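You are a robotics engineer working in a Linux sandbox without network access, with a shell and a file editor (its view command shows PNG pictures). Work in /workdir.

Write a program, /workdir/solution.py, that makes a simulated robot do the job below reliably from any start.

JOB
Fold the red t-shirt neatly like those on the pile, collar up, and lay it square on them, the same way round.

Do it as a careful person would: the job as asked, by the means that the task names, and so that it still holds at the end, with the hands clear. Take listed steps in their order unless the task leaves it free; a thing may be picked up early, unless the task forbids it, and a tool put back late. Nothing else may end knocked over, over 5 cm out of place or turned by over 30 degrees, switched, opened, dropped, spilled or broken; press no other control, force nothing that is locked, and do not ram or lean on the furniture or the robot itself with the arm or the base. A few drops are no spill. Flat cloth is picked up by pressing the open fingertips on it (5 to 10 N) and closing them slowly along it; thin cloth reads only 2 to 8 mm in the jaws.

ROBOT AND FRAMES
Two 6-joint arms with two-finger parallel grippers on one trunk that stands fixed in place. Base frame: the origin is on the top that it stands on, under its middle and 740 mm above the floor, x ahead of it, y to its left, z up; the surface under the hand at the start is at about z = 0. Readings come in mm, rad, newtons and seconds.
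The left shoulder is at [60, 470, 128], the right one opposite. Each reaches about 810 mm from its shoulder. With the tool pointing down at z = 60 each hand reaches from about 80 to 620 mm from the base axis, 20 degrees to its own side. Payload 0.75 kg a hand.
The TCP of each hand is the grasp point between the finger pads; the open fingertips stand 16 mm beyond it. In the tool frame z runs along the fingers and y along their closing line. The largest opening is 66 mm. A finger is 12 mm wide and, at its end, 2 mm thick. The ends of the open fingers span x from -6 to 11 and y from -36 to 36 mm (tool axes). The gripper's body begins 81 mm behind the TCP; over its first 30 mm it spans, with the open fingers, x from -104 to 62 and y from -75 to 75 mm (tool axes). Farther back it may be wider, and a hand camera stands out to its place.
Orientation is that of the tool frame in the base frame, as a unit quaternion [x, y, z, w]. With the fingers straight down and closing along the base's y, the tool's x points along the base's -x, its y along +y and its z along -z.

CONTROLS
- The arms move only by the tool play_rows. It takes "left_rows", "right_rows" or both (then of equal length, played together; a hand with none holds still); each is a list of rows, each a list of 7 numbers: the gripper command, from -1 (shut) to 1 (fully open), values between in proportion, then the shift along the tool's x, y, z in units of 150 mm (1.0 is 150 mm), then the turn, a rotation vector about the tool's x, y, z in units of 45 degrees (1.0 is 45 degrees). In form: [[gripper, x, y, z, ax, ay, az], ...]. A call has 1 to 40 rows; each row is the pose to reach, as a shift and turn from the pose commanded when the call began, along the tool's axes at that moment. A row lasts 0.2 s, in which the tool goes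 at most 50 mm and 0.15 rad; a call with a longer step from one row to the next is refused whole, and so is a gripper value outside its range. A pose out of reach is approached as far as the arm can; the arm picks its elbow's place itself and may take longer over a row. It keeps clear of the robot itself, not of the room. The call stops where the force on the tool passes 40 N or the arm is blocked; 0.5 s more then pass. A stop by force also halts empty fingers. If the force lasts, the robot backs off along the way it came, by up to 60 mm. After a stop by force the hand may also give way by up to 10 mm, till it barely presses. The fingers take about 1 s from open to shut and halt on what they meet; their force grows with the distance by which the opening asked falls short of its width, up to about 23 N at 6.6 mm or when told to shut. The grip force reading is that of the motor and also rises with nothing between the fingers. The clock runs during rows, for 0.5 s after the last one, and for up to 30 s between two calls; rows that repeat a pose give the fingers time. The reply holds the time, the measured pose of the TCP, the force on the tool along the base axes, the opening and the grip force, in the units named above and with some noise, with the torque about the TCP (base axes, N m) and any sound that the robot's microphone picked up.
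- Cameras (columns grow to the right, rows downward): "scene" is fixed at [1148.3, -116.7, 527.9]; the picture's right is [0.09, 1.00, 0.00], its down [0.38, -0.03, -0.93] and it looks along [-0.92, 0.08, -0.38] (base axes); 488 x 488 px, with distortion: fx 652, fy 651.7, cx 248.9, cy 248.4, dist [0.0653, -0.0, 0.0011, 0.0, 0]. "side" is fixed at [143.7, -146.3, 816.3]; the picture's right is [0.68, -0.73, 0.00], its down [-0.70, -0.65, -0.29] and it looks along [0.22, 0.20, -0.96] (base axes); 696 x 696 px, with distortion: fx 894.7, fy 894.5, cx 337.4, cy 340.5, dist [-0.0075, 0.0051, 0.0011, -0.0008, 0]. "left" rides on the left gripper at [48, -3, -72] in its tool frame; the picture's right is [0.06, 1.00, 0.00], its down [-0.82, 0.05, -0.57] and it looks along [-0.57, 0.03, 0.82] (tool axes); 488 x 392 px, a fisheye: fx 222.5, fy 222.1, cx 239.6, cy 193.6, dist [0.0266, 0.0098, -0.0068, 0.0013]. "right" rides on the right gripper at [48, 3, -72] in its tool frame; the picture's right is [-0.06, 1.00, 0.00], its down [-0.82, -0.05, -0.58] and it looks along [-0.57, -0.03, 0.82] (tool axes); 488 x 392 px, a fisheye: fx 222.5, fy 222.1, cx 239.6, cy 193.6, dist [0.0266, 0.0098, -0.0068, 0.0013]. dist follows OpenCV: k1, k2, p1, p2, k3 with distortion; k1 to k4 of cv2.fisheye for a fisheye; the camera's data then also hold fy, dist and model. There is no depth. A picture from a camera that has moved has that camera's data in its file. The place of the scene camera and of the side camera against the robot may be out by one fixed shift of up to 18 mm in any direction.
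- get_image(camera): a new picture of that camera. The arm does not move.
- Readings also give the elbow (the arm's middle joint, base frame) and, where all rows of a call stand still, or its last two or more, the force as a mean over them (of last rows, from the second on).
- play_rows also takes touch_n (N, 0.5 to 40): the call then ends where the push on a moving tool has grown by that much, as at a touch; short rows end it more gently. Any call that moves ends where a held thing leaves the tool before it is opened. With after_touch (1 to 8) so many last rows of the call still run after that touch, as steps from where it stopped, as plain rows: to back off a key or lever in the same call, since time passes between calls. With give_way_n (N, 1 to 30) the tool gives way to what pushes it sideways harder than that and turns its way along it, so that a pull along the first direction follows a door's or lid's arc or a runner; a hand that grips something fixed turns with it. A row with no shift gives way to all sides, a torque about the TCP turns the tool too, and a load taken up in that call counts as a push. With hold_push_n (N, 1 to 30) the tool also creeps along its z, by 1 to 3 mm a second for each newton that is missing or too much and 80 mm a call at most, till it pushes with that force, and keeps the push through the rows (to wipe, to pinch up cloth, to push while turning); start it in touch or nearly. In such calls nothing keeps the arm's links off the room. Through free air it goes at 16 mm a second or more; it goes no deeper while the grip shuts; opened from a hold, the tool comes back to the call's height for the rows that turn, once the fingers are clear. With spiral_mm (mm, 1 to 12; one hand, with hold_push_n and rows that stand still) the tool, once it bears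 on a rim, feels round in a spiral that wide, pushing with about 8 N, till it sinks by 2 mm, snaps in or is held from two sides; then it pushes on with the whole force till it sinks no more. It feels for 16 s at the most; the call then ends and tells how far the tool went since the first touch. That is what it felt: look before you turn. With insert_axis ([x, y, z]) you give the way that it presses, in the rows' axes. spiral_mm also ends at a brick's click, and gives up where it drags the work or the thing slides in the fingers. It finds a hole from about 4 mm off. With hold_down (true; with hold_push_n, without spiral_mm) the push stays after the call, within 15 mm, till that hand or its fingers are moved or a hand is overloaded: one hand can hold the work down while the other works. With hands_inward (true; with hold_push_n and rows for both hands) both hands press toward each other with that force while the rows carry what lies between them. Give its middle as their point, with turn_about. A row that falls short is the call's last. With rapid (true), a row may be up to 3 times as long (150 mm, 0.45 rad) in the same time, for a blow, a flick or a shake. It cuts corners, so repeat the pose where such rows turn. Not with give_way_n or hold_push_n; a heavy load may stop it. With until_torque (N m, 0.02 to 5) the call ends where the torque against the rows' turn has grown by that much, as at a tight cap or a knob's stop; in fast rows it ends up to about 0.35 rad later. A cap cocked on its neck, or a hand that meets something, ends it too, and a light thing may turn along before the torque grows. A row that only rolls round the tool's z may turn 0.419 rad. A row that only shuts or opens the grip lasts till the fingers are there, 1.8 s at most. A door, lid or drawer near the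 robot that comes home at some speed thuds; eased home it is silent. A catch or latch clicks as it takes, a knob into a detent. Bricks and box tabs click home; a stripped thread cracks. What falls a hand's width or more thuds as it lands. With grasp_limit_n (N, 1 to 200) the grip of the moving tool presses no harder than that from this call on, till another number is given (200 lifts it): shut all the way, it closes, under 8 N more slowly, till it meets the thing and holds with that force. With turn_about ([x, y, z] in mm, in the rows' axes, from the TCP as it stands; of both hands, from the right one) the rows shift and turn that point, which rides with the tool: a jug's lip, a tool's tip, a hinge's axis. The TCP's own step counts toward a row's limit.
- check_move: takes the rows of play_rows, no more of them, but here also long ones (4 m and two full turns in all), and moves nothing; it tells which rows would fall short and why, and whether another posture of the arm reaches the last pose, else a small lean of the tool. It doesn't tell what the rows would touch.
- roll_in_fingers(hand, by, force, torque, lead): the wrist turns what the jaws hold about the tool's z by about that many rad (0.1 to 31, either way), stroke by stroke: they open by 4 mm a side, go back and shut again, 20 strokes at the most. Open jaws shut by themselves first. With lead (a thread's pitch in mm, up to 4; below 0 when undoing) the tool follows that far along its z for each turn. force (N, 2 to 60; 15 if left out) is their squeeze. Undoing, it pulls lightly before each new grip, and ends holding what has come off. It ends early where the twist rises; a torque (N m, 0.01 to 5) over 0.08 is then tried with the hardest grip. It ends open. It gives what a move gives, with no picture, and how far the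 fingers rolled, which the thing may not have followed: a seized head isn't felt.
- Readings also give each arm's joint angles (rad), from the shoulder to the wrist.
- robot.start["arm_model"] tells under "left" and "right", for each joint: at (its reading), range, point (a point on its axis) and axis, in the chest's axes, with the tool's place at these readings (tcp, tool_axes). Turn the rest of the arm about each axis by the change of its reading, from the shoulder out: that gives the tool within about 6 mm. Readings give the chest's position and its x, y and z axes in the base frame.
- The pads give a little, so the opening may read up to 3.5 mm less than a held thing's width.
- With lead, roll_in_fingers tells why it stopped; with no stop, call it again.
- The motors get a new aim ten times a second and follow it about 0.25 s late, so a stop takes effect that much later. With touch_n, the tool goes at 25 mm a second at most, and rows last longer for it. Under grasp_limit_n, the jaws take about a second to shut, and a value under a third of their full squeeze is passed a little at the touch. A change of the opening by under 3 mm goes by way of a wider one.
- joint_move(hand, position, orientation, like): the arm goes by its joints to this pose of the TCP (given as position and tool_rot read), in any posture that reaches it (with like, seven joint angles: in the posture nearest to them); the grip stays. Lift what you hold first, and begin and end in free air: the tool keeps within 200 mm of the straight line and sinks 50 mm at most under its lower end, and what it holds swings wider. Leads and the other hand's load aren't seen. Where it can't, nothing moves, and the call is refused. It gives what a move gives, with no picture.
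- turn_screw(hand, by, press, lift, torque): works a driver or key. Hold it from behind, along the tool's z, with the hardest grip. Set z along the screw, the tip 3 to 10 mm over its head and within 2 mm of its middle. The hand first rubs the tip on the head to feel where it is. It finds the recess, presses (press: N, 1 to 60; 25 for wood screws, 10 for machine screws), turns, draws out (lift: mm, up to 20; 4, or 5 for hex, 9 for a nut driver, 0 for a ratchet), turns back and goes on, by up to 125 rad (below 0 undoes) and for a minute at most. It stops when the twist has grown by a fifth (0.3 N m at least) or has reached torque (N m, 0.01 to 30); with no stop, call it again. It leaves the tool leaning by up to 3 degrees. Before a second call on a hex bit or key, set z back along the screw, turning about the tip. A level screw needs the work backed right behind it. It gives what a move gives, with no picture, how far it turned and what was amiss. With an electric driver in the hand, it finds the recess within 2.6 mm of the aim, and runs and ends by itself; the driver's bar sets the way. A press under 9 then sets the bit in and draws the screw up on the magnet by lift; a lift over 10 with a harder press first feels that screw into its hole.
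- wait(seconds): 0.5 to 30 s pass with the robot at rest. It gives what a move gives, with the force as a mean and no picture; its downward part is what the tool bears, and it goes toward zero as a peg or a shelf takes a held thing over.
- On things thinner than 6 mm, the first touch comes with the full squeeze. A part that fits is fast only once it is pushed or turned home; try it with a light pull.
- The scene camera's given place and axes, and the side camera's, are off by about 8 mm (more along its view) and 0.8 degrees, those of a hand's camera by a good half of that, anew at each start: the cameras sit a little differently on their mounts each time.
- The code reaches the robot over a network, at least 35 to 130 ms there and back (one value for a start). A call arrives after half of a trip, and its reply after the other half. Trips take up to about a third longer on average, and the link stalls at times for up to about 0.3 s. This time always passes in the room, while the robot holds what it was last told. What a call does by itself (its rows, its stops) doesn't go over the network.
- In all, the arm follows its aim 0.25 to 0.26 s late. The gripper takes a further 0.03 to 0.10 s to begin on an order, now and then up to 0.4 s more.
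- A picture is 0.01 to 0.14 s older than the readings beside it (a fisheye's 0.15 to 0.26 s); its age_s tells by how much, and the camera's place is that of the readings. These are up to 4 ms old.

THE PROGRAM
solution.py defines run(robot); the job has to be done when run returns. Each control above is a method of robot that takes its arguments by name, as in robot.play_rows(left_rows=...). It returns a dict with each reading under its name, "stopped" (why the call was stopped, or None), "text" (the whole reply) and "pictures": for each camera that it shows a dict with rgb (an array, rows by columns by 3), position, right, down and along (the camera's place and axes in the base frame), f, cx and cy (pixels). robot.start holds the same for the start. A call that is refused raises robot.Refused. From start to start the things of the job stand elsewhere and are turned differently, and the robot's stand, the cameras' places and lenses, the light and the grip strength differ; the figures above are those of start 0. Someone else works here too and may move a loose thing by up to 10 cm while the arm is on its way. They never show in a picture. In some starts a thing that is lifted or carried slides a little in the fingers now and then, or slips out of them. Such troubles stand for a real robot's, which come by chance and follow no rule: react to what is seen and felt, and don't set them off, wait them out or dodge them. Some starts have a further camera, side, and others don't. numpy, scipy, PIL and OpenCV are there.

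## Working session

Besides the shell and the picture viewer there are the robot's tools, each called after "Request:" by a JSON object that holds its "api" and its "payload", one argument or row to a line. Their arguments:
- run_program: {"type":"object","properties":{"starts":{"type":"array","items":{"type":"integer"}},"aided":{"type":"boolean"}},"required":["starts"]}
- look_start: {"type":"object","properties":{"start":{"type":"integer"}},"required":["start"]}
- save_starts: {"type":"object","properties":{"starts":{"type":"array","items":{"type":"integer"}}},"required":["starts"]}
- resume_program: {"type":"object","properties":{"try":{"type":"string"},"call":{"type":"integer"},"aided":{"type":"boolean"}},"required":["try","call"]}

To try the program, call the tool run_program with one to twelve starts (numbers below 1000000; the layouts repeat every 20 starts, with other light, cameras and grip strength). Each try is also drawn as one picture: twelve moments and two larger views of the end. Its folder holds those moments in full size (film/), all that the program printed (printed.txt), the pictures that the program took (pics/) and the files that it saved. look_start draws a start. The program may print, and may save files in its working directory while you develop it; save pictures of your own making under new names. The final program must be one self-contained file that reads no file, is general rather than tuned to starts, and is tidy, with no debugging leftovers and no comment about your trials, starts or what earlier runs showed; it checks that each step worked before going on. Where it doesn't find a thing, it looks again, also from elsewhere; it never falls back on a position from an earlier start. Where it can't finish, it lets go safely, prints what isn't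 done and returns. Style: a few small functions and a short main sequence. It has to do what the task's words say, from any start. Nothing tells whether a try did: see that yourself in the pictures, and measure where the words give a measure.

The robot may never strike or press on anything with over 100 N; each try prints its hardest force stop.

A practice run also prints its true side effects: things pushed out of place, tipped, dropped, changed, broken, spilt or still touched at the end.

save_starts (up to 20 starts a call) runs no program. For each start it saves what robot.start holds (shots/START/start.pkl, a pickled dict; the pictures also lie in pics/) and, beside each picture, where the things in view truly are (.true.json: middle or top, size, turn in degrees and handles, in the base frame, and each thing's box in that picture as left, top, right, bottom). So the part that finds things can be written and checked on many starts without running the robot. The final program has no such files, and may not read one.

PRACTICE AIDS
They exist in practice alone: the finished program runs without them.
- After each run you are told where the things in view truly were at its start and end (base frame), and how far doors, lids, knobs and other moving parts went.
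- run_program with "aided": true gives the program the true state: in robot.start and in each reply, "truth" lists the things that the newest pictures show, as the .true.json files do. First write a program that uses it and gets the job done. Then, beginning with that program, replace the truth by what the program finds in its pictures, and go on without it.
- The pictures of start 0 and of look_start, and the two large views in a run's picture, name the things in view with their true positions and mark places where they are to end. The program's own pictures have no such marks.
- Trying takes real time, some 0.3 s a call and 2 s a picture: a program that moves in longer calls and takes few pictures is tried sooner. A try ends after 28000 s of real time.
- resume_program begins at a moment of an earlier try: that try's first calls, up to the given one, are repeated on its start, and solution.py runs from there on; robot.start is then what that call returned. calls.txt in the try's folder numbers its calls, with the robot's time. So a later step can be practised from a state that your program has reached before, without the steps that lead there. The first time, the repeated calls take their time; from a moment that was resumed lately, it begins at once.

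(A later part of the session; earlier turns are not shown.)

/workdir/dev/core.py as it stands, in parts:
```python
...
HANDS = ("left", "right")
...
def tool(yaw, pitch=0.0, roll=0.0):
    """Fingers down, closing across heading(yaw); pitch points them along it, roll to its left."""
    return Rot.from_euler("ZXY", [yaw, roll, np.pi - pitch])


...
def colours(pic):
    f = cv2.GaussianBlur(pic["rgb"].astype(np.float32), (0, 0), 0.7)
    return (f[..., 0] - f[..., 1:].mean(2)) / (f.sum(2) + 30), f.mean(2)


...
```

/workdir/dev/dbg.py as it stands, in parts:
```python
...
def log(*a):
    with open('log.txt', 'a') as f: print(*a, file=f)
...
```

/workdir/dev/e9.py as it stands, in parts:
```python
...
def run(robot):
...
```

View /workdir/view/a.png

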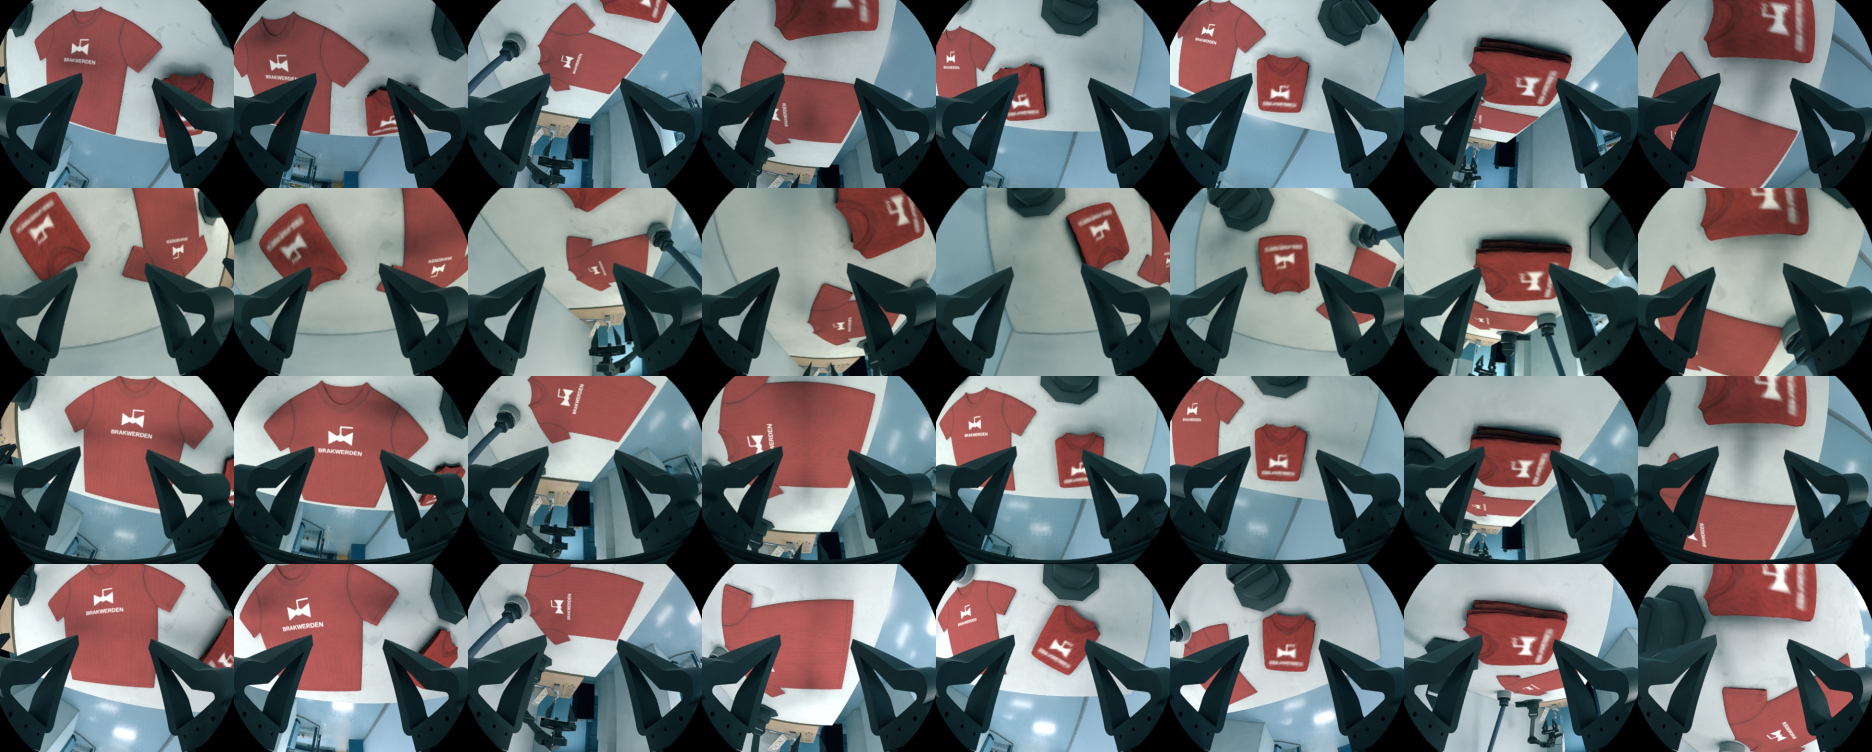

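View /workdir/view/b.png

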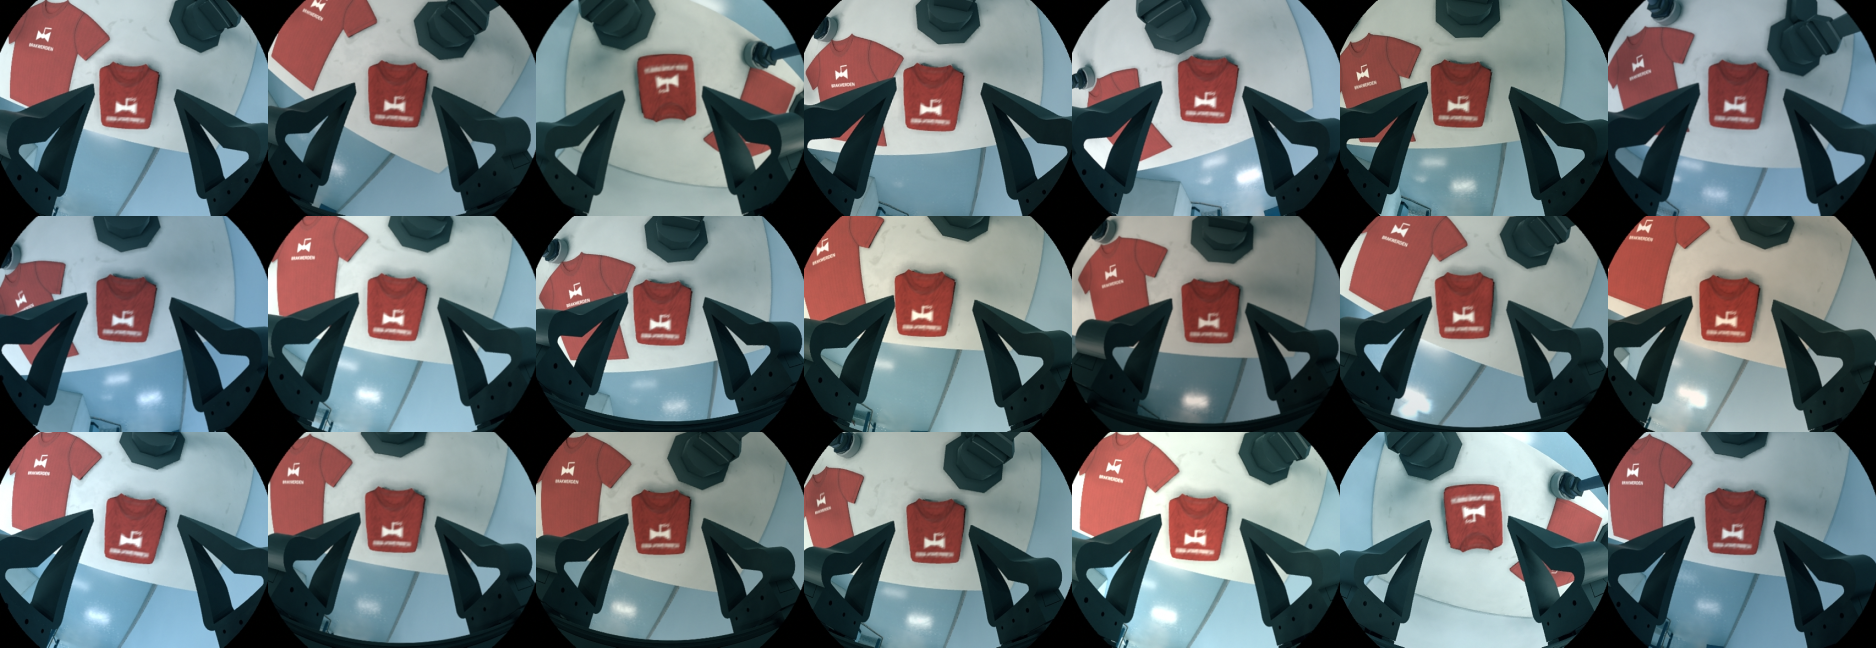

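```bash
cd /workdir && cat > dev/t_col.py <<'EOF'
import glob
exec(''.join(open('/workdir/dev/'+f).read() for f in ('core.py','dbg.py','see.py')))
for f in sorted(glob.glob('data/*.pkl')):
    D=pickle.load(open(f,'rb')); o=f[5:7]
    for h0 in HANDS:
        T=[];S=[];L=[];Lp=[];F=[];P=[]
        for t,h,r,p in D['shots']:
            if h!=h0: continue
            red,light=colours(p)
            ref=np.percentile(light,85)
            c=light[40:170,120:370]; rr=red[40:170,120:370]
            tab=(rr<0.08)&(c>0.55*ref); tab=binary_erosion(tab,iterations=3); sh=binary_erosion(rr>0.08,iterations=3)
            if tab.sum()>500: T.append(np.percentile(rr[tab],99)); L.append(np.percentile(c[tab],5)/ref)
            if sh.sum()>500: S.append(np.percentile(rr[sh],3))
            Lp.append(ref); 
            fm=light[230:300,60:110]; F.append(np.percentile(fm,50)/ref)
        o+=' | %s tab red %.3f shirt %.3f ref %d-%d tab/ref %.2f fing %.2f'%(h0[0],max(T),min(S),min(Lp),max(Lp),min(L),max(F))
    print(o)
EOF
python3 dev/t_col.py
```

```text
20 | l tab red 0.032 shirt 0.130 ref 154-189 tab/ref 0.66 fing 0.19 | r tab red 0.044 shirt 0.127 ref 170-204 tab/ref 0.77 fing 0.44
21 | l tab red 0.033 shirt 0.119 ref 163-195 tab/ref 0.63 fing 0.17 | r tab red 0.017 shirt 0.129 ref 122-195 tab/ref 0.73 fing 0.57
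22 | l tab red 0.040 shirt 0.159 ref 185-219 tab/ref 0.83 fing 0.18 | r tab red 0.016 shirt 0.115 ref 161-193 tab/ref 0.66 fing 0.23
23 | l tab red 0.047 shirt 0.120 ref 170-216 tab/ref 0.66 fing 0.16 | r tab red 0.010 shirt 0.194 ref 167-212 tab/ref 0.69 fing 0.15
25 | l tab red 0.041 shirt 0.145 ref 188-219 tab/ref 0.63 fing 0.18 | r tab red 0.011 shirt 0.172 ref 187-254 tab/ref 0.68 fing 0.17
27 | l tab red 0.047 shirt 0.115 ref 150-179 tab/ref 0.68 fing 0.14 | r tab red 0.019 shirt 0.193 ref 196-222 tab/ref 0.74 fing 0.46
28 | l tab red 0.029 shirt 0.121 ref 148-185 tab/ref 0.66 fing 0.15 | r tab red 0.068 shirt 0.133 ref 178-220 tab/ref 0.62 fing 0.34
29 | l tab red 0.021 shirt 0.093 ref 164-194 tab/ref 0.62 fing 0.15 | r tab red 0.030 shirt 0.143 ref 165-206 tab/ref 0.75 fing 0.15
30 | l tab red 0.035 shirt 0.108 ref 191-217 tab/ref 0.61 fing 0.17 | r tab red 0.003 shirt 0.180 ref 166-211 tab/ref 0.76 fing 0.16
31 | l tab red 0.039 shirt 0.115 ref 158-187 tab/ref 0.69 fing 0.17 | r tab red 0.011 shirt 0.188 ref 191-232 tab/ref 0.74 fing 0.16
32 | l tab red 0.031 shirt 0.112 ref 162-204 tab/ref 0.68 fing 0.19 | r tab red 0.010 shirt 0.156 ref 164-207 tab/ref 0.68 fing 0.18
33 | l tab red 0.035 shirt 0.117 ref 121-170 tab/ref 0.62 fing 0.16 | r tab red 0.024 shirt 0.098 ref 126-201 tab/ref 0.68 fing 0.19
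34 | l tab red 0.043 shirt 0.118 ref 159-173 tab/ref 0.70 fing 0.15 | r tab red 0.023 shirt 0.216 ref 192-210 tab/ref 0.78 fing 0.41
35 | l tab red 0.050 shirt 0.124 ref 176-204 tab/ref 0.66 fing 0.15 | r tab red 0.004 shirt 0.201 ref 194-244 tab/ref 0.78 fing 0.27
36 | l tab red 0.051 shirt 0.095 ref 171-208 tab/ref 0.63 fing 0.20 | r tab red 0.059 shirt 0.186 ref 183-205 tab/ref 0.75 fing 0.29
37 | l tab red 0.042 shirt 0.123 ref 169-189 tab/ref 0.67 fing 0.17 | r tab red 0.072 shirt 0.136 ref 164-226 tab/ref 0.73 fing 0.15
38 | l tab red 0.043 shirt 0.117 ref 152-200 tab/ref 0.68 fing 0.17 | r tab red 0.012 shirt 0.140 ref 140-196 tab/ref 0.77 fing 0.17
39 | l tab red 0.042 shirt 0.124 ref 174-206 tab/ref 0.59 fing 0.19 | r tab red 0.054 shirt 0.191 ref 155-196 tab/ref 0.79 fing 0.17
40 | l tab red 0.044 shirt 0.124 ref 220-254 tab/ref 0.69 fing 0.19 | r tab red 0.044 shirt 0.175 ref 154-210 tab/ref 0.73 fing 0.16
42 | l tab red 0.033 shirt 0.156 ref 167-193 tab/ref 0.69 fing 0.17 | r tab red 0.011 shirt 0.130 ref 186-220 tab/ref 0.67 fing 0.24
57 | l tab red 0.040 shirt 0.115 ref 145-180 tab/ref 0.63 fing 0.16 | r tab red 0.051 shirt 0.101 ref 153-216 tab/ref 0.71 fing 0.14
```

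```bash
cd /workdir && mkdir -p src && cat > src/1_geometry.py <<'EOF'
"""Fold the red t-shirt like those on the pile and lay it square on them, the same way round.

1. The hand cameras find the shirt and the pile. The shirt's outline also shows how far the arms
   truly are from where they are read.
2. Both hands pinch the shirt along one side fold, lift it and lay it down in a zigzag that tucks
   both sides and sleeves under the front, which leaves a strip.
3. If only one arm reaches the pile, that arm slides it to where both do.
4. Both hands pinch the strip across its middle, so that it hangs double, and lay it on the pile
   with the collar half on top.
5. The pile is slid back to where it stood.

Lengths are in mm. A place is [x, y, heading] of a thing's middle, headed away from its collar.
A pose is (position of the TCP, rotation).
"""
from collections import namedtuple

import cv2
import numpy as np
from scipy.ndimage import binary_dilation, binary_erosion, binary_fill_holes, map_coordinates
from scipy.spatial.transform import Rotation as Rot

rad = np.radians
HANDS = ("left", "right")
SIDE = {"left": 1, "right": -1}
UP = np.array([0.0, 0.0, 1.0])
OPEN, SHUT = 1.0, -1.0

# The gripper, in its own axes, and how far the joints give under the arm's weight.
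TIP = 16.0
CAMERA, GAZE = np.array([48.0, 0, -72]), np.array([-0.5, 0, 0.866])
BODY = np.array([[x, y, z] for x in np.linspace(-104, 62, 8) for y in np.linspace(-75, 75, 7) for z in (-81, -111)])
SAG = rad([0, 0.7, 0.5, 0, 0, 0])

# The shirt lying open, from the neck round to the hem, and where its side folds run.
HALF_SHIRT = [(-216, 0), (-219, 28), (-225, 45), (-231, 54), (-220, 66), (-208, 100), (-192, 138), (-164, 196),
              (-129, 252), (-119, 257), (-28, 202), (-44, 166), (218, 166), (218, 0)]
SHIRT = np.array(HALF_SHIRT + [(u, -v) for u, v in HALF_SHIRT[-2:0:-1]], float)
FOLD = 79.0

# Length, width and the height of the outline, as seen from above.
Shape = namedtuple("Shape", "length width z")
STRIP, PILE, PACKET = Shape(438, 2 * FOLD, 6), Shape(207, 173, 38), Shape(220, 176, 55)
PILE_TOP, PILE_BASE = 42.0, np.array([229.0, 189.0])


class Trouble(Exception):
    """A step did not work."""


# ---------------------------------------------------------------- geometry

def unit(v):
    return np.asarray(v, float) / (np.linalg.norm(v) + 1e-12)


def heading(angle):
    return np.array([np.cos(angle), np.sin(angle), 0.0])


def bearing(v):
    return np.arctan2(v[1], v[0])


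def apart(a, b):
    return np.hypot(a[0] - b[0], a[1] - b[1])


def wrap(angle, period=2 * np.pi):
    return (angle + period / 2) % period - period / 2


def placed(place, points, z):
    """Points given along and across a place, in the base frame at height z."""
    c, s = np.cos(place[2]), np.sin(place[2])
    u, v = np.moveaxis(np.asarray(points, float), -1, 0)
    return np.stack([place[0] + c * u - s * v, place[1] + s * u + c * v, np.full(u.shape, float(z))], -1)


def local(place, points):
    """Points of the base frame, along and across a place."""
    d = np.asarray(points, float)[..., :2] - place[:2]
    return np.stack([d @ heading(place[2])[:2], d @ heading(place[2] + np.pi / 2)[:2]], -1)


def rectangle(size):
    return np.array([(-1, -1), (-1, 1), (1, 1), (1, -1)]) * np.array(size[:2]) / 2


def edge_points(outline, step):
    """Points along a clockwise outline, with their outward normals."""
    points, normals = [], []
    for a, b in zip(outline, np.roll(outline, -1, 0)):
        n, along = max(1, int(apart(a, b) / step)), unit(b - a)
        points += [a + (b - a) * (i + 0.5) / n for i in range(n)]
        normals += [[-along[1], along[0]]] * n
    return np.array(points), np.array(normals)


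def tool(yaw, pitch=0.0, roll=0.0):
    """Fingers down, closing across heading(yaw); pitch points them along it, roll to its left."""
    return Rot.from_euler("ZXY", [yaw, roll, np.pi - pitch])


def yaw_of(rotation):
    return bearing(np.cross(rotation.apply([0, 1, 0]), UP))


def at_tip(point, rotation):
    return point - TIP * rotation.apply(UP), rotation


def shifted(pose, twist):
    return pose[0] + twist[:3], Rot.from_rotvec(twist[3:]) * pose[1]


EOF
cat > src/2_arm.py <<'EOF'
# ---------------------------------------------------------------- arms

class Arm:
    """One arm's kinematics; error holds six joint offsets and the twist of the camera on its mount."""

    def __init__(self, name, start):
        model = start["arm_model"][name]
        points = np.array(model["point"], float)
        self.name = name
        self.shoulder = points[1] + start["chest position"]
        self.upper = np.linalg.norm(points[3] - points[1])
        self.fore = np.linalg.norm(points[5] - points[3])
        self.hand = np.linalg.norm(model["tcp"] - points[5])
        self.error = np.zeros(12)
        self.grip = OPEN

    def joints(self, pose):
        """A point on each joint's axis, and the axes."""
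        along = pose[1].apply(UP)
        wrist = pose[0] - self.hand * along
        d = wrist - self.shoulder
        span, out = np.linalg.norm(d), heading(bearing(d))
        cosine = (self.upper**2 + span**2 - self.fore**2) / (2 * self.upper * span)
        rise = np.arcsin(d[2] / span) + np.arccos(min(1.0, cosine))
        elbow = self.shoulder + self.upper * (np.cos(rise) * out + np.sin(rise) * UP)
        fore, side = unit(wrist - elbow), np.cross(UP, out)
        axes = np.array([UP, side, side, fore, unit(np.cross(fore, along)), along])
        return np.array([self.shoulder, self.shoulder, elbow, wrist, wrist, wrist]), axes

    def jacobian(self, pose, point):
        points, axes = self.joints(pose)
        return np.vstack([np.cross(axes, point - points).T, axes.T])

    def read_pose(self, reply):
        return np.array(reply[self.name + "_position"], float), Rot.from_quat(reply[self.name + "_tool_rot"])

    def true_pose(self, reply):
        pose = self.read_pose(reply)
        return shifted(pose, self.jacobian(pose, pose[0]) @ self.error[:6])

    def command(self, pose):
        """The pose to ask for so that the hand truly comes to this one."""
        return shifted(pose, -self.jacobian(pose, pose[0]) @ (self.error[:6] + SAG))

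    def camera_map(self, reply, pic):
        """The matrix that turns the arm's error into the twist of its camera."""
        pose = self.read_pose(reply)
        return np.hstack([self.jacobian(pose, pic["position"]), np.kron(np.eye(2), pose[1].as_matrix())])

    def margins(self, pose):
        """Room left to the arm's limits, to the robot's column and to the table, in mm or degrees."""
        pose = self.command(pose)
        (shoulder, _, elbow, wrist, _, _), axes = self.joints(pose)
        body = pose[0] + pose[1].apply(BODY)
        links = np.vstack([np.linspace(elbow, wrist, 8), np.linspace(wrist, pose[0], 8)])
        cosines = [axes[3] @ axes[5], axes[4] @ pose[1].apply([0, 1, 0]), unit(elbow - shoulder)[2]]
        bend, roll, stoop = np.degrees(np.arccos(np.clip(cosines, -1, 1)))
        return np.array([588 - np.linalg.norm(wrist - shoulder), 121 - bend, bend - 12, 165 - roll, 77 - stoop,
                         np.hypot(*body.T[:2]).min() - 36, np.hypot(*links.T[:2]).min() - 80, body[:, 2].min() - 20])

    def strain(self, pose):
        return float((np.minimum(self.margins(pose), 0) ** 2).sum()) / 16

    def reach(self, tip, rotation):
        """The pose with the fingertips at tip, leaned from the rotation no more than the arm needs."""
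        side = np.cross(heading(bearing(tip - self.shoulder)), UP)
        least, best = np.inf, None
        for lean in sorted(rad(np.arange(-30, 81, 2.5)), key=abs):
            pose = at_tip(tip, Rot.from_rotvec(lean * side) * rotation)
            strain = self.strain(pose)
            if strain < least - 0.05:
                least, best = strain, pose
            if strain < 0.05:
                break
        return best


EOF
cat > src/4_vision.py <<'EOF'
# ---------------------------------------------------------------- seeing

Shot = namedtuple("Shot", "arm reply pic")
Patch = namedtuple("Patch", "place size motif")
RED, BRIGHT = 0.1, 0.45
CELL, CORNER = 2.0, np.array([-150.0, -780.0])
GRID = CORNER + CELL * np.stack(np.meshgrid(np.arange(450), np.arange(780), indexing="ij"), -1)


def camera_twist(shot):
    return shot.arm.camera_map(shot.reply, shot.pic) @ shot.arm.error


def project(pic, points, twist):
    """Pixels of points in a hand's fisheye camera that is off its given place by a twist."""
    axes = Rot.from_rotvec(twist[3:]).apply([pic["right"], pic["down"], pic["along"]])
    q = (points - pic["position"] - twist[:3]) @ axes.T
    r = np.hypot(q[..., 0], q[..., 1]) + 1e-9
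    angle = np.minimum(np.arctan2(r, q[..., 2]), 1.5)
    scale = angle * np.polyval([*pic["dist"][3::-1], 1], angle**2) / r
    return q[..., :2] * scale[..., None] * (pic["f"], pic["fy"]) + (pic["cx"], pic["cy"])


def colours(pic):
    """How red and how bright each pixel is, against the table's white."""
    rgb = cv2.GaussianBlur(pic["rgb"].astype(np.float32), (0, 0), 0.7)
    plain = rgb[rgb[..., 0] <= 1.3 * rgb[..., 1]]
    rgb /= plain[plain.sum(1) >= np.percentile(plain.sum(1), 75)].mean(0) + 1
    return (rgb[..., 0] - rgb[..., 1:].mean(2)) / (rgb.sum(2) + 0.15), rgb.mean(2)


def table_map(shots, z):
    """The shots laid onto the grid at height z: 1 on red cloth, -1 on what is white, 0 where unseen."""
    points, maps = placed(np.zeros(3), GRID, z), []
    for shot in shots:
        pixels = project(shot.pic, points, camera_twist(shot)).astype(np.float32)
        red, light = (cv2.remap(m, pixels, None, cv2.INTER_LINEAR) for m in colours(shot.pic))
        ray = shot.pic["position"] - points
        steep = ray[..., 2] > 0.4 * np.linalg.norm(ray, axis=-1)
        maps.append(steep * np.select([red > RED, light > BRIGHT], [1.0, -1.0]))
    return np.sum(maps, 0) / np.maximum(1, np.count_nonzero(maps, 0))


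def stencil(outline, angle, cell):
    """1 inside the turned outline and -1 in a band round it, scaled so that a perfect match scores 1."""
    n = int(np.hypot(*outline.T).max() / cell) + 7
    corners = placed([0, 0, angle], outline, 0)[:, 1::-1] / cell + n
    inside = cv2.fillPoly(np.zeros((2 * n + 1, 2 * n + 1), np.uint8), [np.round(16 * corners).astype(np.int32)], 1, shift=4)
    band = binary_dilation(inside, iterations=6) & (inside == 0)
    return (inside / inside.sum() - band / band.sum()) / 2


def search(seen, outline, near=(0, 0, 0), radius=np.inf, turn=np.pi):
    """The place within radius and turn of near where the outline matches the map best, and its score."""
    coarse, cells = cv2.resize(seen, None, fx=1 / 3, fy=1 / 3, interpolation=cv2.INTER_AREA), GRID[1::3, 1::3]
    allowed = np.linalg.norm(cells - near[:2], axis=-1) <= radius
    found = []
    for angle in near[2] + np.arange(-turn, turn + 0.01, rad(5)):
        scores = cv2.filter2D(coarse, -1, stencil(outline, angle, 3 * CELL), borderType=cv2.BORDER_CONSTANT)
        scores[~allowed] = -1
        found.append((np.r_[cells.reshape(-1, 2)[scores.argmax()], angle], scores.max()))
    return max(found, key=lambda f: f[1])


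def within(place, size):
    return (np.abs(local(place, GRID)) < np.array(size[:2]) / 2).all(-1)


def rim(seen, place, shape):
    """Points where the red patch at place borders on the table."""
    inside = within(place, shape)
    count, labels = cv2.connectedComponents(cv2.morphologyEx(np.uint8(seen > 0), cv2.MORPH_OPEN, np.ones((2, 2))))
    votes = np.bincount(labels[inside], minlength=count + 1)[1:]
    patch = binary_fill_holes(np.isin(labels, 1 + np.flatnonzero(votes > 0.05 * inside.sum())))
    return GRID[patch & ~binary_erosion(patch) & binary_dilation((seen < 0) & ~patch, iterations=4)]


def fit_patch(seen, place, shape):
    """The rectangle that fits the red patch at place, and where the white motif lies on it."""
    points, start = rim(seen, place, shape), np.r_[place, shape[:2]]
    x, pull = start.copy(), np.array([1e-3, 1e-3, 1.0, 0.05, 0.05])
    for scale in (25, 18, 12, 8, 5, 4, 3):
        q = local(x, points)
        out = np.abs(q) - x[3:] / 2
        axis, miss = out.argmax(1), out.max(1)
        sign, normal = np.sign(np.where(axis, q[:, 1], q[:, 0])), x[2] + axis * np.pi / 2
        J = np.c_[sign[:, None] * np.c_[np.cos(normal), np.sin(normal), np.where(axis, q[:, 0], -q[:, 1])],
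                  np.eye(2)[axis] / 2]
        w = 1 / (1 + (miss / scale) ** 2) ** 2
        x += np.linalg.solve(J.T @ (J * w[:, None]) + np.diag(pull), J.T @ (w * miss) + pull * (start - x))
    white = local(x, GRID[within(x, x[3:] - 36) & (seen < 0)])
    return Patch(x[:3], x[3:], np.median(white, 0) if len(white) > 100 else np.zeros(2))


def edge_offsets(maps, at, normal, reach):
    """From each pixel along its normal to the nearest step from red to white, and whether there is one."""
    s = np.arange(-reach - 3, reach + 3.1, 0.5)
    q = at[:, None] + s[None, :, None] * normal[:, None]
    red, light = (map_coordinates(m, [q[..., 1], q[..., 0]], order=1) for m in maps)
    edge = (red > RED) & (np.roll(red, -1, 1) <= RED) & (np.roll(light, -6, 1) > BRIGHT) & (np.roll(red, 5, 1) > 1.4 * RED)
    edge[:, :6] = edge[:, -7:] = False
    i, j = np.arange(len(at)), np.where(edge, np.abs(s), 1e9).argmin(1)
    return s[j] + 0.5 * (red[i, j] - RED) / (red[i, j] - red[i, j + 1] + 1e-9), edge.any(1)


def fit_shirt(shot, place, spread):
    """The changes of camera twist and place that put the shirt's outline on its edges in a shot.

    Returns them with their information matrix, or None where the outline does not fit.
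    """
    maps, twist, prior, x = colours(shot.pic), camera_twist(shot), np.linalg.inv(spread), np.zeros(9)
    points, normals = edge_points(SHIRT, 8)
    steps = np.array([0.1] * 3 + [1e-4] * 3 + [0.1, 0.1, 1e-4])

    def pixels(change, p=points):
        return project(shot.pic, placed(place + change[6:], p, 3), twist + change[:6])

    for reach in (30, 22, 15, 10, 6, 4):
        at = pixels(x)
        normal = (pixels(x, points + normals[:, ::-1] * (1, -1)) - at)[:, ::-1] * (-1, 1)
        normal /= np.linalg.norm(normal, axis=1, keepdims=True) + 1e-9
        normal *= np.sign((normal * (pixels(x, points + normals) - at)).sum(1, keepdims=True))
        offset, ok = edge_offsets(maps, at, normal, reach)
        if ok.sum() < 30:
            return None
        J = np.stack([((pixels(x + e) - at) * normal).sum(1) for e in np.diag(steps)], 1)[ok] / steps
        offset = offset[ok] + J @ x
        for scale in (reach, reach / 3, reach / 3, reach / 3):
            w = 0.25 / (1 + ((offset - J @ x) / scale) ** 2)
            x = np.linalg.solve(J.T @ (J * w[:, None]) + prior, J.T @ (w * offset))
    return (x, J.T @ (J * w[:, None])) if np.median(np.abs(offset - J @ x)) < 0.9 else None


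def calibrate(arms, shots, place):
    """Kalman-filter both arms' errors and the shirt's place over the shots; None if too few of them fit."""
    one = [0.017, 0.012, 0.012, 0.045, 0.03, 0.03, 3.5, 3.5, 3.5, 0.005, 0.005, 0.005]
    spread = np.diag(np.array(one + one + [30, 30, 0.1]) ** 2)
    slack = np.diag(np.array([2, 2, 2, 0.005, 0.005, 0.005, 0.1, 0.1, 1e-4]) ** 2)
    state, used = np.r_[np.zeros(24), place], dict.fromkeys(HANDS, 0)
    arms["left"].error, arms["right"].error = state[:12], state[12:24]
    for shot in shots:
        H, k = np.zeros((9, 27)), 12 * HANDS.index(shot.arm.name)
        H[:6, k:k + 12], H[6:, 24:] = shot.arm.camera_map(shot.reply, shot.pic), np.eye(3)
        S = H @ spread @ H.T + slack
        fit = fit_shirt(shot, state[24:], S)
        if fit is not None:
            gain = spread @ H.T @ np.linalg.inv(S)
            spread -= gain @ (S - np.linalg.inv(np.linalg.inv(S) + fit[1])) @ gain.T
            state += gain @ fit[0]
            used[shot.arm.name] += 1
    return state[24:] if min(used.values()) >= 2 else None


EOF
cat > dev/t_see.py <<'EOF'
import glob, pickle, time, sys
exec(''.join(open('/workdir/src/'+f).read() for f in ('1_geometry.py','2_arm.py','4_vision.py')))
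np.set_printoptions(suppress=True, precision=0, linewidth=200)
_fs = fit_shirt; FITS=[]
def fit_shirt(*a):
    r=_fs(*a); FITS.append('.' if r is not None else 'X'); return r
def one(f):
    D=pickle.load(open(f,'rb')); arms={h:Arm(h,D['start']) for h in HANDS}; FITS.clear()
    S=lambda *tags:[Shot(arms[h],r,p) for t,h,r,p in D['shots'] if t in tags]
    shots=S('P0','P1','P2','P3','P4'); t0=time.time()
    tp=np.r_[placed(D['shirt'],(217,0),0)[:2],D['shirt'][2]]; pl=D['pile']
    err=lambda a,b:np.r_[local(b,a),np.degrees(wrap(a[2]-b[2]))]
    g,sc=search(table_map(shots,3),SHIRT)
    place=calibrate(arms,shots,g)
    o='%s L%-2d shirt %.2f %s -> %s %s'%(f[5:7],D['layout'],sc,err(g,tp),err(place,tp),''.join(FITS))
    seen=table_map(shots,25)*~(within(place,(470,360))|within(np.r_[placed(place,(-115,0),0)[:2],place[2]],(230,540)))
    g,sc=search(seen,rectangle(PILE),turn=np.pi/2)
    o+=' | pile %.2f %s'%(sc,err(g,pl))
    seen=table_map(S('pile'),PILE.z); g,sc=search(seen,rectangle(PILE),g,130,np.pi/2); P=fit_patch(seen,g,PILE)
    o+=' -> %.2f %s %s motif %s'%(sc,err(P.place,pl),P.size,P.motif)
    o+='\n      '
    for tag,outl,z,pc in (('pull',rectangle(PILE),PILE.z,P.place),('push',rectangle(PILE),PILE.z,P.place),('hover',SHIRT,3,place)):
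        seen=table_map(S(tag),z); g,sc=search(seen,outl,pc,130,rad(30)); h,s0=search(seen,outl,pc,18,rad(5))
        w=[sc-search(seen,outl,pc+np.r_[45*heading(pc[2]+a)[:2],0],18,rad(5))[1] for a in np.arange(4)*np.pi/2]
        o+=' %s %.2f d%.3f %s moved %s;'%(tag,sc,sc-s0,err(g,pc),' '.join('%.3f'%x for x in w))
    return o+' %.1fs'%(time.time()-t0)
if __name__=='__main__':
    from multiprocessing import Pool
    for o in Pool(2).imap(one,sorted(glob.glob('data/*.pkl'))): print(o)
EOF
python3 dev/t_see.py
```

```text
20 L0  shirt 0.80 [ 1.  1. -3.] -> [-4. -3. -0.] .......... | pile 0.73 [ 1.  7. -2.] -> 0.82 [ 2. -1. -0.] [205. 174.] motif [34. -3.]
       pull 0.63 d0.000 [-7.  9.  0.] moved 0.156 0.136 0.174 0.387; push 0.52 d0.000 [-3. -4. -5.] moved 0.171 0.272 0.198 0.074; hover 0.58 d0.000 [-1. -2.  0.] moved 0.277 0.076 0.271 0.184; 3.9s
21 L1  shirt 0.79 [-7. -9.  2.] -> [ 6. -3. -0.] .......... | pile 0.67 [ 8. -6. -4.] -> 0.83 [ 8. -5.  0.] [206. 173.] motif [33. -2.]
       pull 0.58 d0.000 [-0. -0.  0.] moved 0.151 0.113 0.226 0.186; push 0.49 d0.000 [-0. -0.  0.] moved 0.184 0.268 0.203 0.078; hover 0.55 d0.000 [-1. -0.  0.] moved 0.205 0.071 0.257 0.140; 3.6s
22 L2  shirt 0.76 [13.  5.  1.] -> [-5.  1.  1.] .......... | pile 0.75 [  -2.   10. -179.] -> 0.83 [  0.   4. 180.] [208. 174.] motif [-34.  -1.]
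       pull 0.57 d0.000 [ 5. -0.  5.] moved 0.108 0.214 0.214 0.120; push 0.48 d0.000 [ 5. -0.  5.] moved 0.139 0.056 0.194 0.286; hover 0.55 d0.000 [-1.  1.  0.] moved 0.185 0.065 0.211 0.132; 3.6s
23 L3  shirt 0.70 [ 2. -4. -3.] -> [-4. -1.  0.] .......... | pile 0.68 [-3.  6. -0.] -> 0.81 [-2.  2.  1.] [206. 174.] motif [35. -4.]
       pull 0.58 d0.018 [-4. 21. -5.] moved 0.224 0.033 0.233 0.462; push 0.51 d0.000 [-0. -3.  0.] moved 0.177 0.258 0.226 0.069; hover 0.61 d0.000 [ 0. -4.  0.] moved 0.318 0.165 0.230 0.081; 3.8s
25 L5  shirt 0.82 [ 9.  4. -2.] -> [-0. -2.  0.] .......... | pile 0.66 [6. 1. 4.] -> 0.82 [-1.  1.  1.] [211. 175.] motif [38. -4.]
       pull 0.64 d0.000 [ 2. 10.  0.] moved 0.147 0.143 0.217 0.292; push 0.46 d0.000 [  8. -14.  -5.] moved 0.103 0.317 0.217 0.057; hover 0.57 d0.000 [3. 0. 0.] moved 0.262 0.077 0.202 0.122; 3.4s
27 L7  shirt 0.69 [ 2. -1.  2.] -> [-0.  4. -0.] .......... | pile 0.73 [3. 8. 2.] -> 0.83 [1. 7. 1.] [205. 173.] motif [33. -5.]
       pull 0.58 d0.015 [ 6. 20. -5.] moved 0.158 0.071 0.154 0.509; push 0.56 d0.000 [-3. -5.  0.] moved 0.203 0.292 0.199 0.072; hover 0.62 d0.000 [-3. -4.  0.] moved 0.344 0.216 0.241 0.075; 4.1s
28 L8  shirt 0.84 [-2. -1.  2.] -> [ 3.  0. -0.] .......... | pile 0.75 [10.  6.  1.] -> 0.84 [11.  1.  0.] [205. 174.] motif [34. -3.]
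       pull 0.62 d0.000 [-6. 12.  0.] moved 0.180 0.106 0.196 0.460; push 0.50 d0.000 [-1. -1.  0.] moved 0.175 0.266 0.186 0.074; hover 0.56 d0.000 [-3.  5.  0.] moved 0.255 0.084 0.211 0.152; 3.7s
29 L9  shirt 0.75 [ 0. -1. -3.] -> [ 1.  0. -0.] .......... | pile 0.66 [ 6.  0. -5.] -> 0.84 [4. 3. 1.] [208. 174.] motif [37. -4.]
       pull 0.61 d0.000 [-1.  9.  5.] moved 0.154 0.091 0.182 0.314; push 0.51 d0.000 [ 3. -3.  5.] moved 0.146 0.268 0.220 0.078; hover 0.62 d0.000 [-1. -2.  0.] moved 0.269 0.177 0.253 0.117; 3.7s
30 L10 shirt 0.81 [-2.  8. -2.] -> [ 5. -2. -0.] .......... | pile 0.75 [14. -0. -1.] -> 0.84 [ 9. -1.  0.] [206. 174.] motif [33. -4.]
       pull 0.62 d0.000 [-0.  7.  5.] moved 0.140 0.109 0.163 0.381; push 0.49 d0.000 [-1.  1.  0.] moved 0.155 0.265 0.189 0.080; hover 0.62 d0.000 [-1. -2.  0.] moved 0.316 0.160 0.262 0.095; 4.6s
31 L11 shirt 0.79 [ 14. -10.   1.] -> [-6.  1.  0.] .......... | pile 0.65 [-8.  7.  1.] -> 0.82 [-6.  2.  1.] [206. 174.] motif [34. -4.]
       pull 0.44 d0.005 [ 1. 23. -5.] moved 0.166 0.023 0.177 0.292; push 0.55 d0.000 [ 5. -1.  0.] moved 0.159 0.229 0.291 0.130; hover 0.61 d0.000 [ 3. -5.  0.] moved 0.308 0.161 0.215 0.088; 4.0s
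32 L12 shirt 0.63 [-14. -10.   3.] -> [ 7.  4. -0.] .......... | pile 0.71 [10.  1.  1.] -> 0.82 [8. 5. 0.] [205. 174.] motif [32. -4.]
       pull 0.61 d0.000 [-2. 14.  0.] moved 0.157 0.113 0.160 0.383; push 0.52 d0.000 [3. 2. 0.] moved 0.185 0.276 0.191 0.069; hover 0.59 d0.000 [ 1. -0.  0.] moved 0.305 0.104 0.221 0.151; 4.0s
33 L13 shirt 0.82 [14.  1. -2.] -> [ 1. -2. -0.] .......... | pile 0.68 [ 3.  2. -7.] -> 0.84 [2. 1. 0.] [206. 173.] motif [34. -4.]
       pull 0.62 d0.000 [ 1. 13. -5.] moved 0.128 0.143 0.206 0.301; push 0.51 d0.000 [ 0. -5.  5.] moved 0.157 0.301 0.238 0.052; hover 0.60 d0.000 [ 0. -1.  0.] moved 0.246 0.088 0.229 0.174; 3.7s
34 L14 shirt 0.71 [ -2. -29.   1.] -> [3. 5. 0.] .......... | pile 0.74 [ 8. 11. -0.] -> 0.82 [6. 4. 1.] [205. 174.] motif [31. -2.]
       pull 0.53 d0.015 [ -0.  14. -15.] moved 0.139 0.053 0.171 0.360; push 0.55 d0.000 [-0.  1.  5.] moved 0.205 0.237 0.244 0.071; hover 0.62 d0.000 [1. 3. 0.] moved 0.284 0.192 0.231 0.082; 3.8s
35 L15 shirt 0.69 [ -7. -25.  -1.] -> [-2.  2.  0.] .......... | pile 0.75 [ 1.  6. -5.] -> 0.86 [1. 5. 0.] [206. 174.] motif [30. -3.]
       pull 0.63 d0.000 [-4.  9.  5.] moved 0.201 0.127 0.128 0.300; push 0.55 d0.000 [-2. -5.  0.] moved 0.189 0.298 0.232 0.084; hover 0.58 d0.000 [-5. -3.  0.] moved 0.296 0.153 0.212 0.076; 3.9s
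36 L16 shirt 0.62 [-10.  14.  -2.] -> [-0. -4.  0.] .......... | pile 0.73 [ 1. -1.  2.] -> 0.85 [5. 0. 0.] [207. 175.] motif [34. -3.]
       pull 0.65 d0.000 [-8. 11.  0.] moved 0.204 0.086 0.184 0.321; push 0.47 d0.000 [-4. -1.  0.] moved 0.208 0.268 0.143 0.067; hover 0.57 d0.000 [-5. -1.  0.] moved 0.311 0.135 0.189 0.038; 3.6s
37 L17 shirt 0.66 [-9. 19. -5.] -> [ 6. -9. -1.] .......... | pile 0.65 [ 14. -24. -13.] -> 0.83 [ 18. -10.  -1.] [206. 174.] motif [33. -3.]
       pull 0.58 d0.000 [-2.  4.  5.] moved 0.112 0.073 0.147 0.281; push 0.48 d0.000 [-3. -2.  0.] moved 0.150 0.238 0.183 0.083; hover 0.55 d0.000 [ 3. -2.  0.] moved 0.233 0.157 0.251 0.083; 3.8s
38 L18 shirt 0.81 [-9. -3. -1.] -> [-0.  1.  0.] .......... | pile 0.71 [3. 4. 3.] -> 0.83 [3. 4. 0.] [205. 174.] motif [31. -3.]
       pull 0.60 d0.000 [2. 6. 5.] moved 0.163 0.126 0.222 0.386; push 0.54 d0.000 [0. 0. 5.] moved 0.193 0.281 0.225 0.077; hover 0.60 d0.000 [-2.  2.  0.] moved 0.279 0.072 0.258 0.154; 3.8s
39 L19 shirt 0.67 [-11.   0.  -1.] -> [ 4. -1.  1.] .......... | pile 0.74 [ 7.  3. -0.] -> 0.83 [4. 3. 1.] [206. 174.] motif [35. -3.]
       pull 0.62 d0.000 [-2.  1. -5.] moved 0.138 0.137 0.192 0.228; push 0.55 d0.000 [-3. -5. -5.] moved 0.190 0.304 0.212 0.061; hover 0.57 d0.000 [-4. -1.  0.] moved 0.254 0.062 0.156 0.141; 3.4s
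40 L0  shirt 0.74 [-5.  1. -3.] -> [-3. -1. -0.] .......... | pile 0.73 [ 1.  7. -2.] -> 0.84 [ 3.  1. -0.] [205. 174.] motif [33. -2.]
       pull 0.60 d0.000 [-1.  6.  5.] moved 0.140 0.099 0.128 0.368; push 0.52 d0.000 [-3. -0.  0.] moved 0.165 0.267 0.174 0.086; hover 0.57 d0.000 [-2.  2.  0.] moved 0.247 0.074 0.270 0.172; 3.9s
42 L2  shirt 0.79 [13.  5.  1.] -> [-3.  1.  1.] .......... | pile 0.75 [  -2.   10. -179.] -> 0.82 [   1.    2. -180.] [207. 173.] motif [-34.  -1.]
       pull 0.59 d0.000 [ 3. -8.  5.] moved 0.109 0.243 0.208 0.105; push 0.47 d0.000 [ 6. -2.  5.] moved 0.128 0.057 0.193 0.261; hover 0.58 d0.000 [-3.  1.  0.] moved 0.238 0.065 0.180 0.152; 4.1s
57 L17 shirt 0.66 [-9. 19. -5.] -> [ 7. -7. -1.] .......... | pile 0.66 [ 21. -19. -13.] -> 0.84 [ 21. -10.  -1.] [206. 174.] motif [34. -3.]
       pull 0.58 d0.000 [-4.  3.  5.] moved 0.166 0.078 0.120 0.237; push 0.49 d0.000 [-5. -2.  0.] moved 0.186 0.243 0.151 0.074; hover 0.54 d0.000 [ 2. -4.  0.] moved 0.238 0.177 0.237 0.054; 3.6s
```

```bash
cd /workdir && python3 - <<'EOF'
import re, numpy as np
for s in (3,13,9,12,5,19,7,6,2,0):
    L=open(f'runs/009_start{s}/log.txt').read().split('\n')
    P=eval([l for l in L if l.startswith('PILE laid')][0][10:]); top=[p for p in P if p[0]=='top'][0]
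    sn=[l for l in L if l.startswith('SNAP 8laid')]
    a=np.radians(top[2]-90); R=np.array([[np.cos(a),np.sin(a)],[-np.sin(a),np.cos(a)]]); loc=lambda p:(R@(np.array(p[:2])-top[1][:2])).round()
    m=[l for l in L if l.startswith('MEAS 3pile')][0]; c=[float(x) for x in re.findall(r'-?[\d.]+',m.split('[')[1].split(']')[0])]
    sh=[p for p in P if p[0]=='shirt'][0]
    o=f'{s} measured pile {loc(c)} mean {loc(sh[1])} top {sh[3]}'
    if sn:
        S=eval(sn[0][11:]); o+=f" neck {loc(S['neck'])} z{S['neck'][2]} corners {[(*loc(c).tolist(),c[2]) for c in S['own_corners']]}"
    print(o)
EOF
grep -h -o "out of reach.*" runs/0*/log.txt | sed 's/[0-9.]\+/N/g' | sort | uniq -c | sort -rn | head -20; grep -h -o "stopped in.*" runs/0*/log.txt | sed 's/[0-9.]\+/N/g' | sort | uniq -c
```

```text
3 measured pile [-5.  2.] mean [15. 13.] top 90.0 neck [-92.  24.] z43.0 corners [(-69.0, -0.0, 49.0), (-59.0, 70.0, 57.0), (-37.0, -27.0, 60.0), (-32.0, 58.0, 66.0)]
13 measured pile [1. 1.] mean [19.  6.] top 85.0 neck [-89.   9.] z43.0 corners [(-57.0, -26.0, 43.0), (-52.0, 39.0, 46.0), (-31.0, 12.0, 61.0), (-60.0, 40.0, 51.0)]
9 measured pile [6. 4.] mean [30. -5.] top 84.0 neck [-81.  -1.] z43.0 corners [(-44.0, -57.0, 49.0), (-42.0, 20.0, 46.0), (-27.0, -45.0, 51.0), (-47.0, 28.0, 50.0)]
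12 measured pile [7. 5.] mean [19.  6.] top 80.0 neck [-86.  12.] z43.0 corners [(-69.0, -12.0, 48.0), (-76.0, 37.0, 44.0), (-54.0, -32.0, 52.0), (-23.0, 50.0, 56.0)]
5 measured pile [4. 2.] mean [23.  2.] top 81.0 neck [-94.   3.] z43.0 corners [(-58.0, -29.0, 49.0), (-38.0, 95.0, 38.0), (-53.0, -18.0, 60.0), (-22.0, 15.0, 47.0)]
19 measured pile [ 2. -2.] mean [32. -3.] top 84.0 neck [-83.  -4.] z43.0 corners [(-44.0, -67.0, 44.0), (-46.0, 62.0, 50.0), (-16.0, -65.0, 64.0), (-26.0, 4.0, 43.0)]
7 measured pile [4. 6.] mean [7. 8.] top 87.0 neck [-95.  -8.] z46.0 corners [(-86.0, -102.0, 43.0), (-25.0, 100.0, 15.0), (-68.0, 60.0, 43.0), (-81.0, -35.0, 42.0)]
6 measured pile [ 6. -2.] mean [21.  2.] top 84.0 neck [-86.  17.] z43.0 corners [(-71.0, -50.0, 46.0), (-60.0, 52.0, 50.0), (-9.0, -3.0, 55.0), (-49.0, 37.0, 62.0)]
2 measured pile [-2.  0.] mean [28. -1.] top 82.0 neck [-78.   0.] z52.0 corners [(-75.0, -32.0, 45.0), (-81.0, 31.0, 47.0), (-37.0, -41.0, 55.0), (-25.0, 25.0, 50.0)]
0 measured pile [-1. -1.] mean [ 1. 14.] top 85.0 neck [-105.   10.] z43.0 corners [(-81.0, -69.0, 47.0), (-44.0, 93.0, 40.0), (-73.0, 68.0, 48.0), (-71.0, 8.0, 47.0)]
     27 out of reach, approached as far as the arm can: row N (row N: the arm is stretched; short by N mm and N rad)']
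     13 out of reach, approached as far as the arm can: row N (row N: joint N at its end (N is at the shoulder); short by N mm and N rad)']
      6 out of reach, approached as far as the arm can: row N (row N: the arm would meet the other arm; short by N mm and N rad)']
      1 out of reach, approached as far as the arm can: row N (row N: joint N, N at its end (N is at the shoulder); short by N mm and N rad)']
      1 stopped in row N (left hand): the held thing left the tool; the commanded pose is now the measured one ['left hand out of reach, approached as far as the arm can: row N (row N: the arm is stretched; short by N mm and N rad)']
      4 stopped in row N (right hand): the force on the tool passed its limit at N N (the readings are from after the stop); the commanded pose is now the measured one 
```

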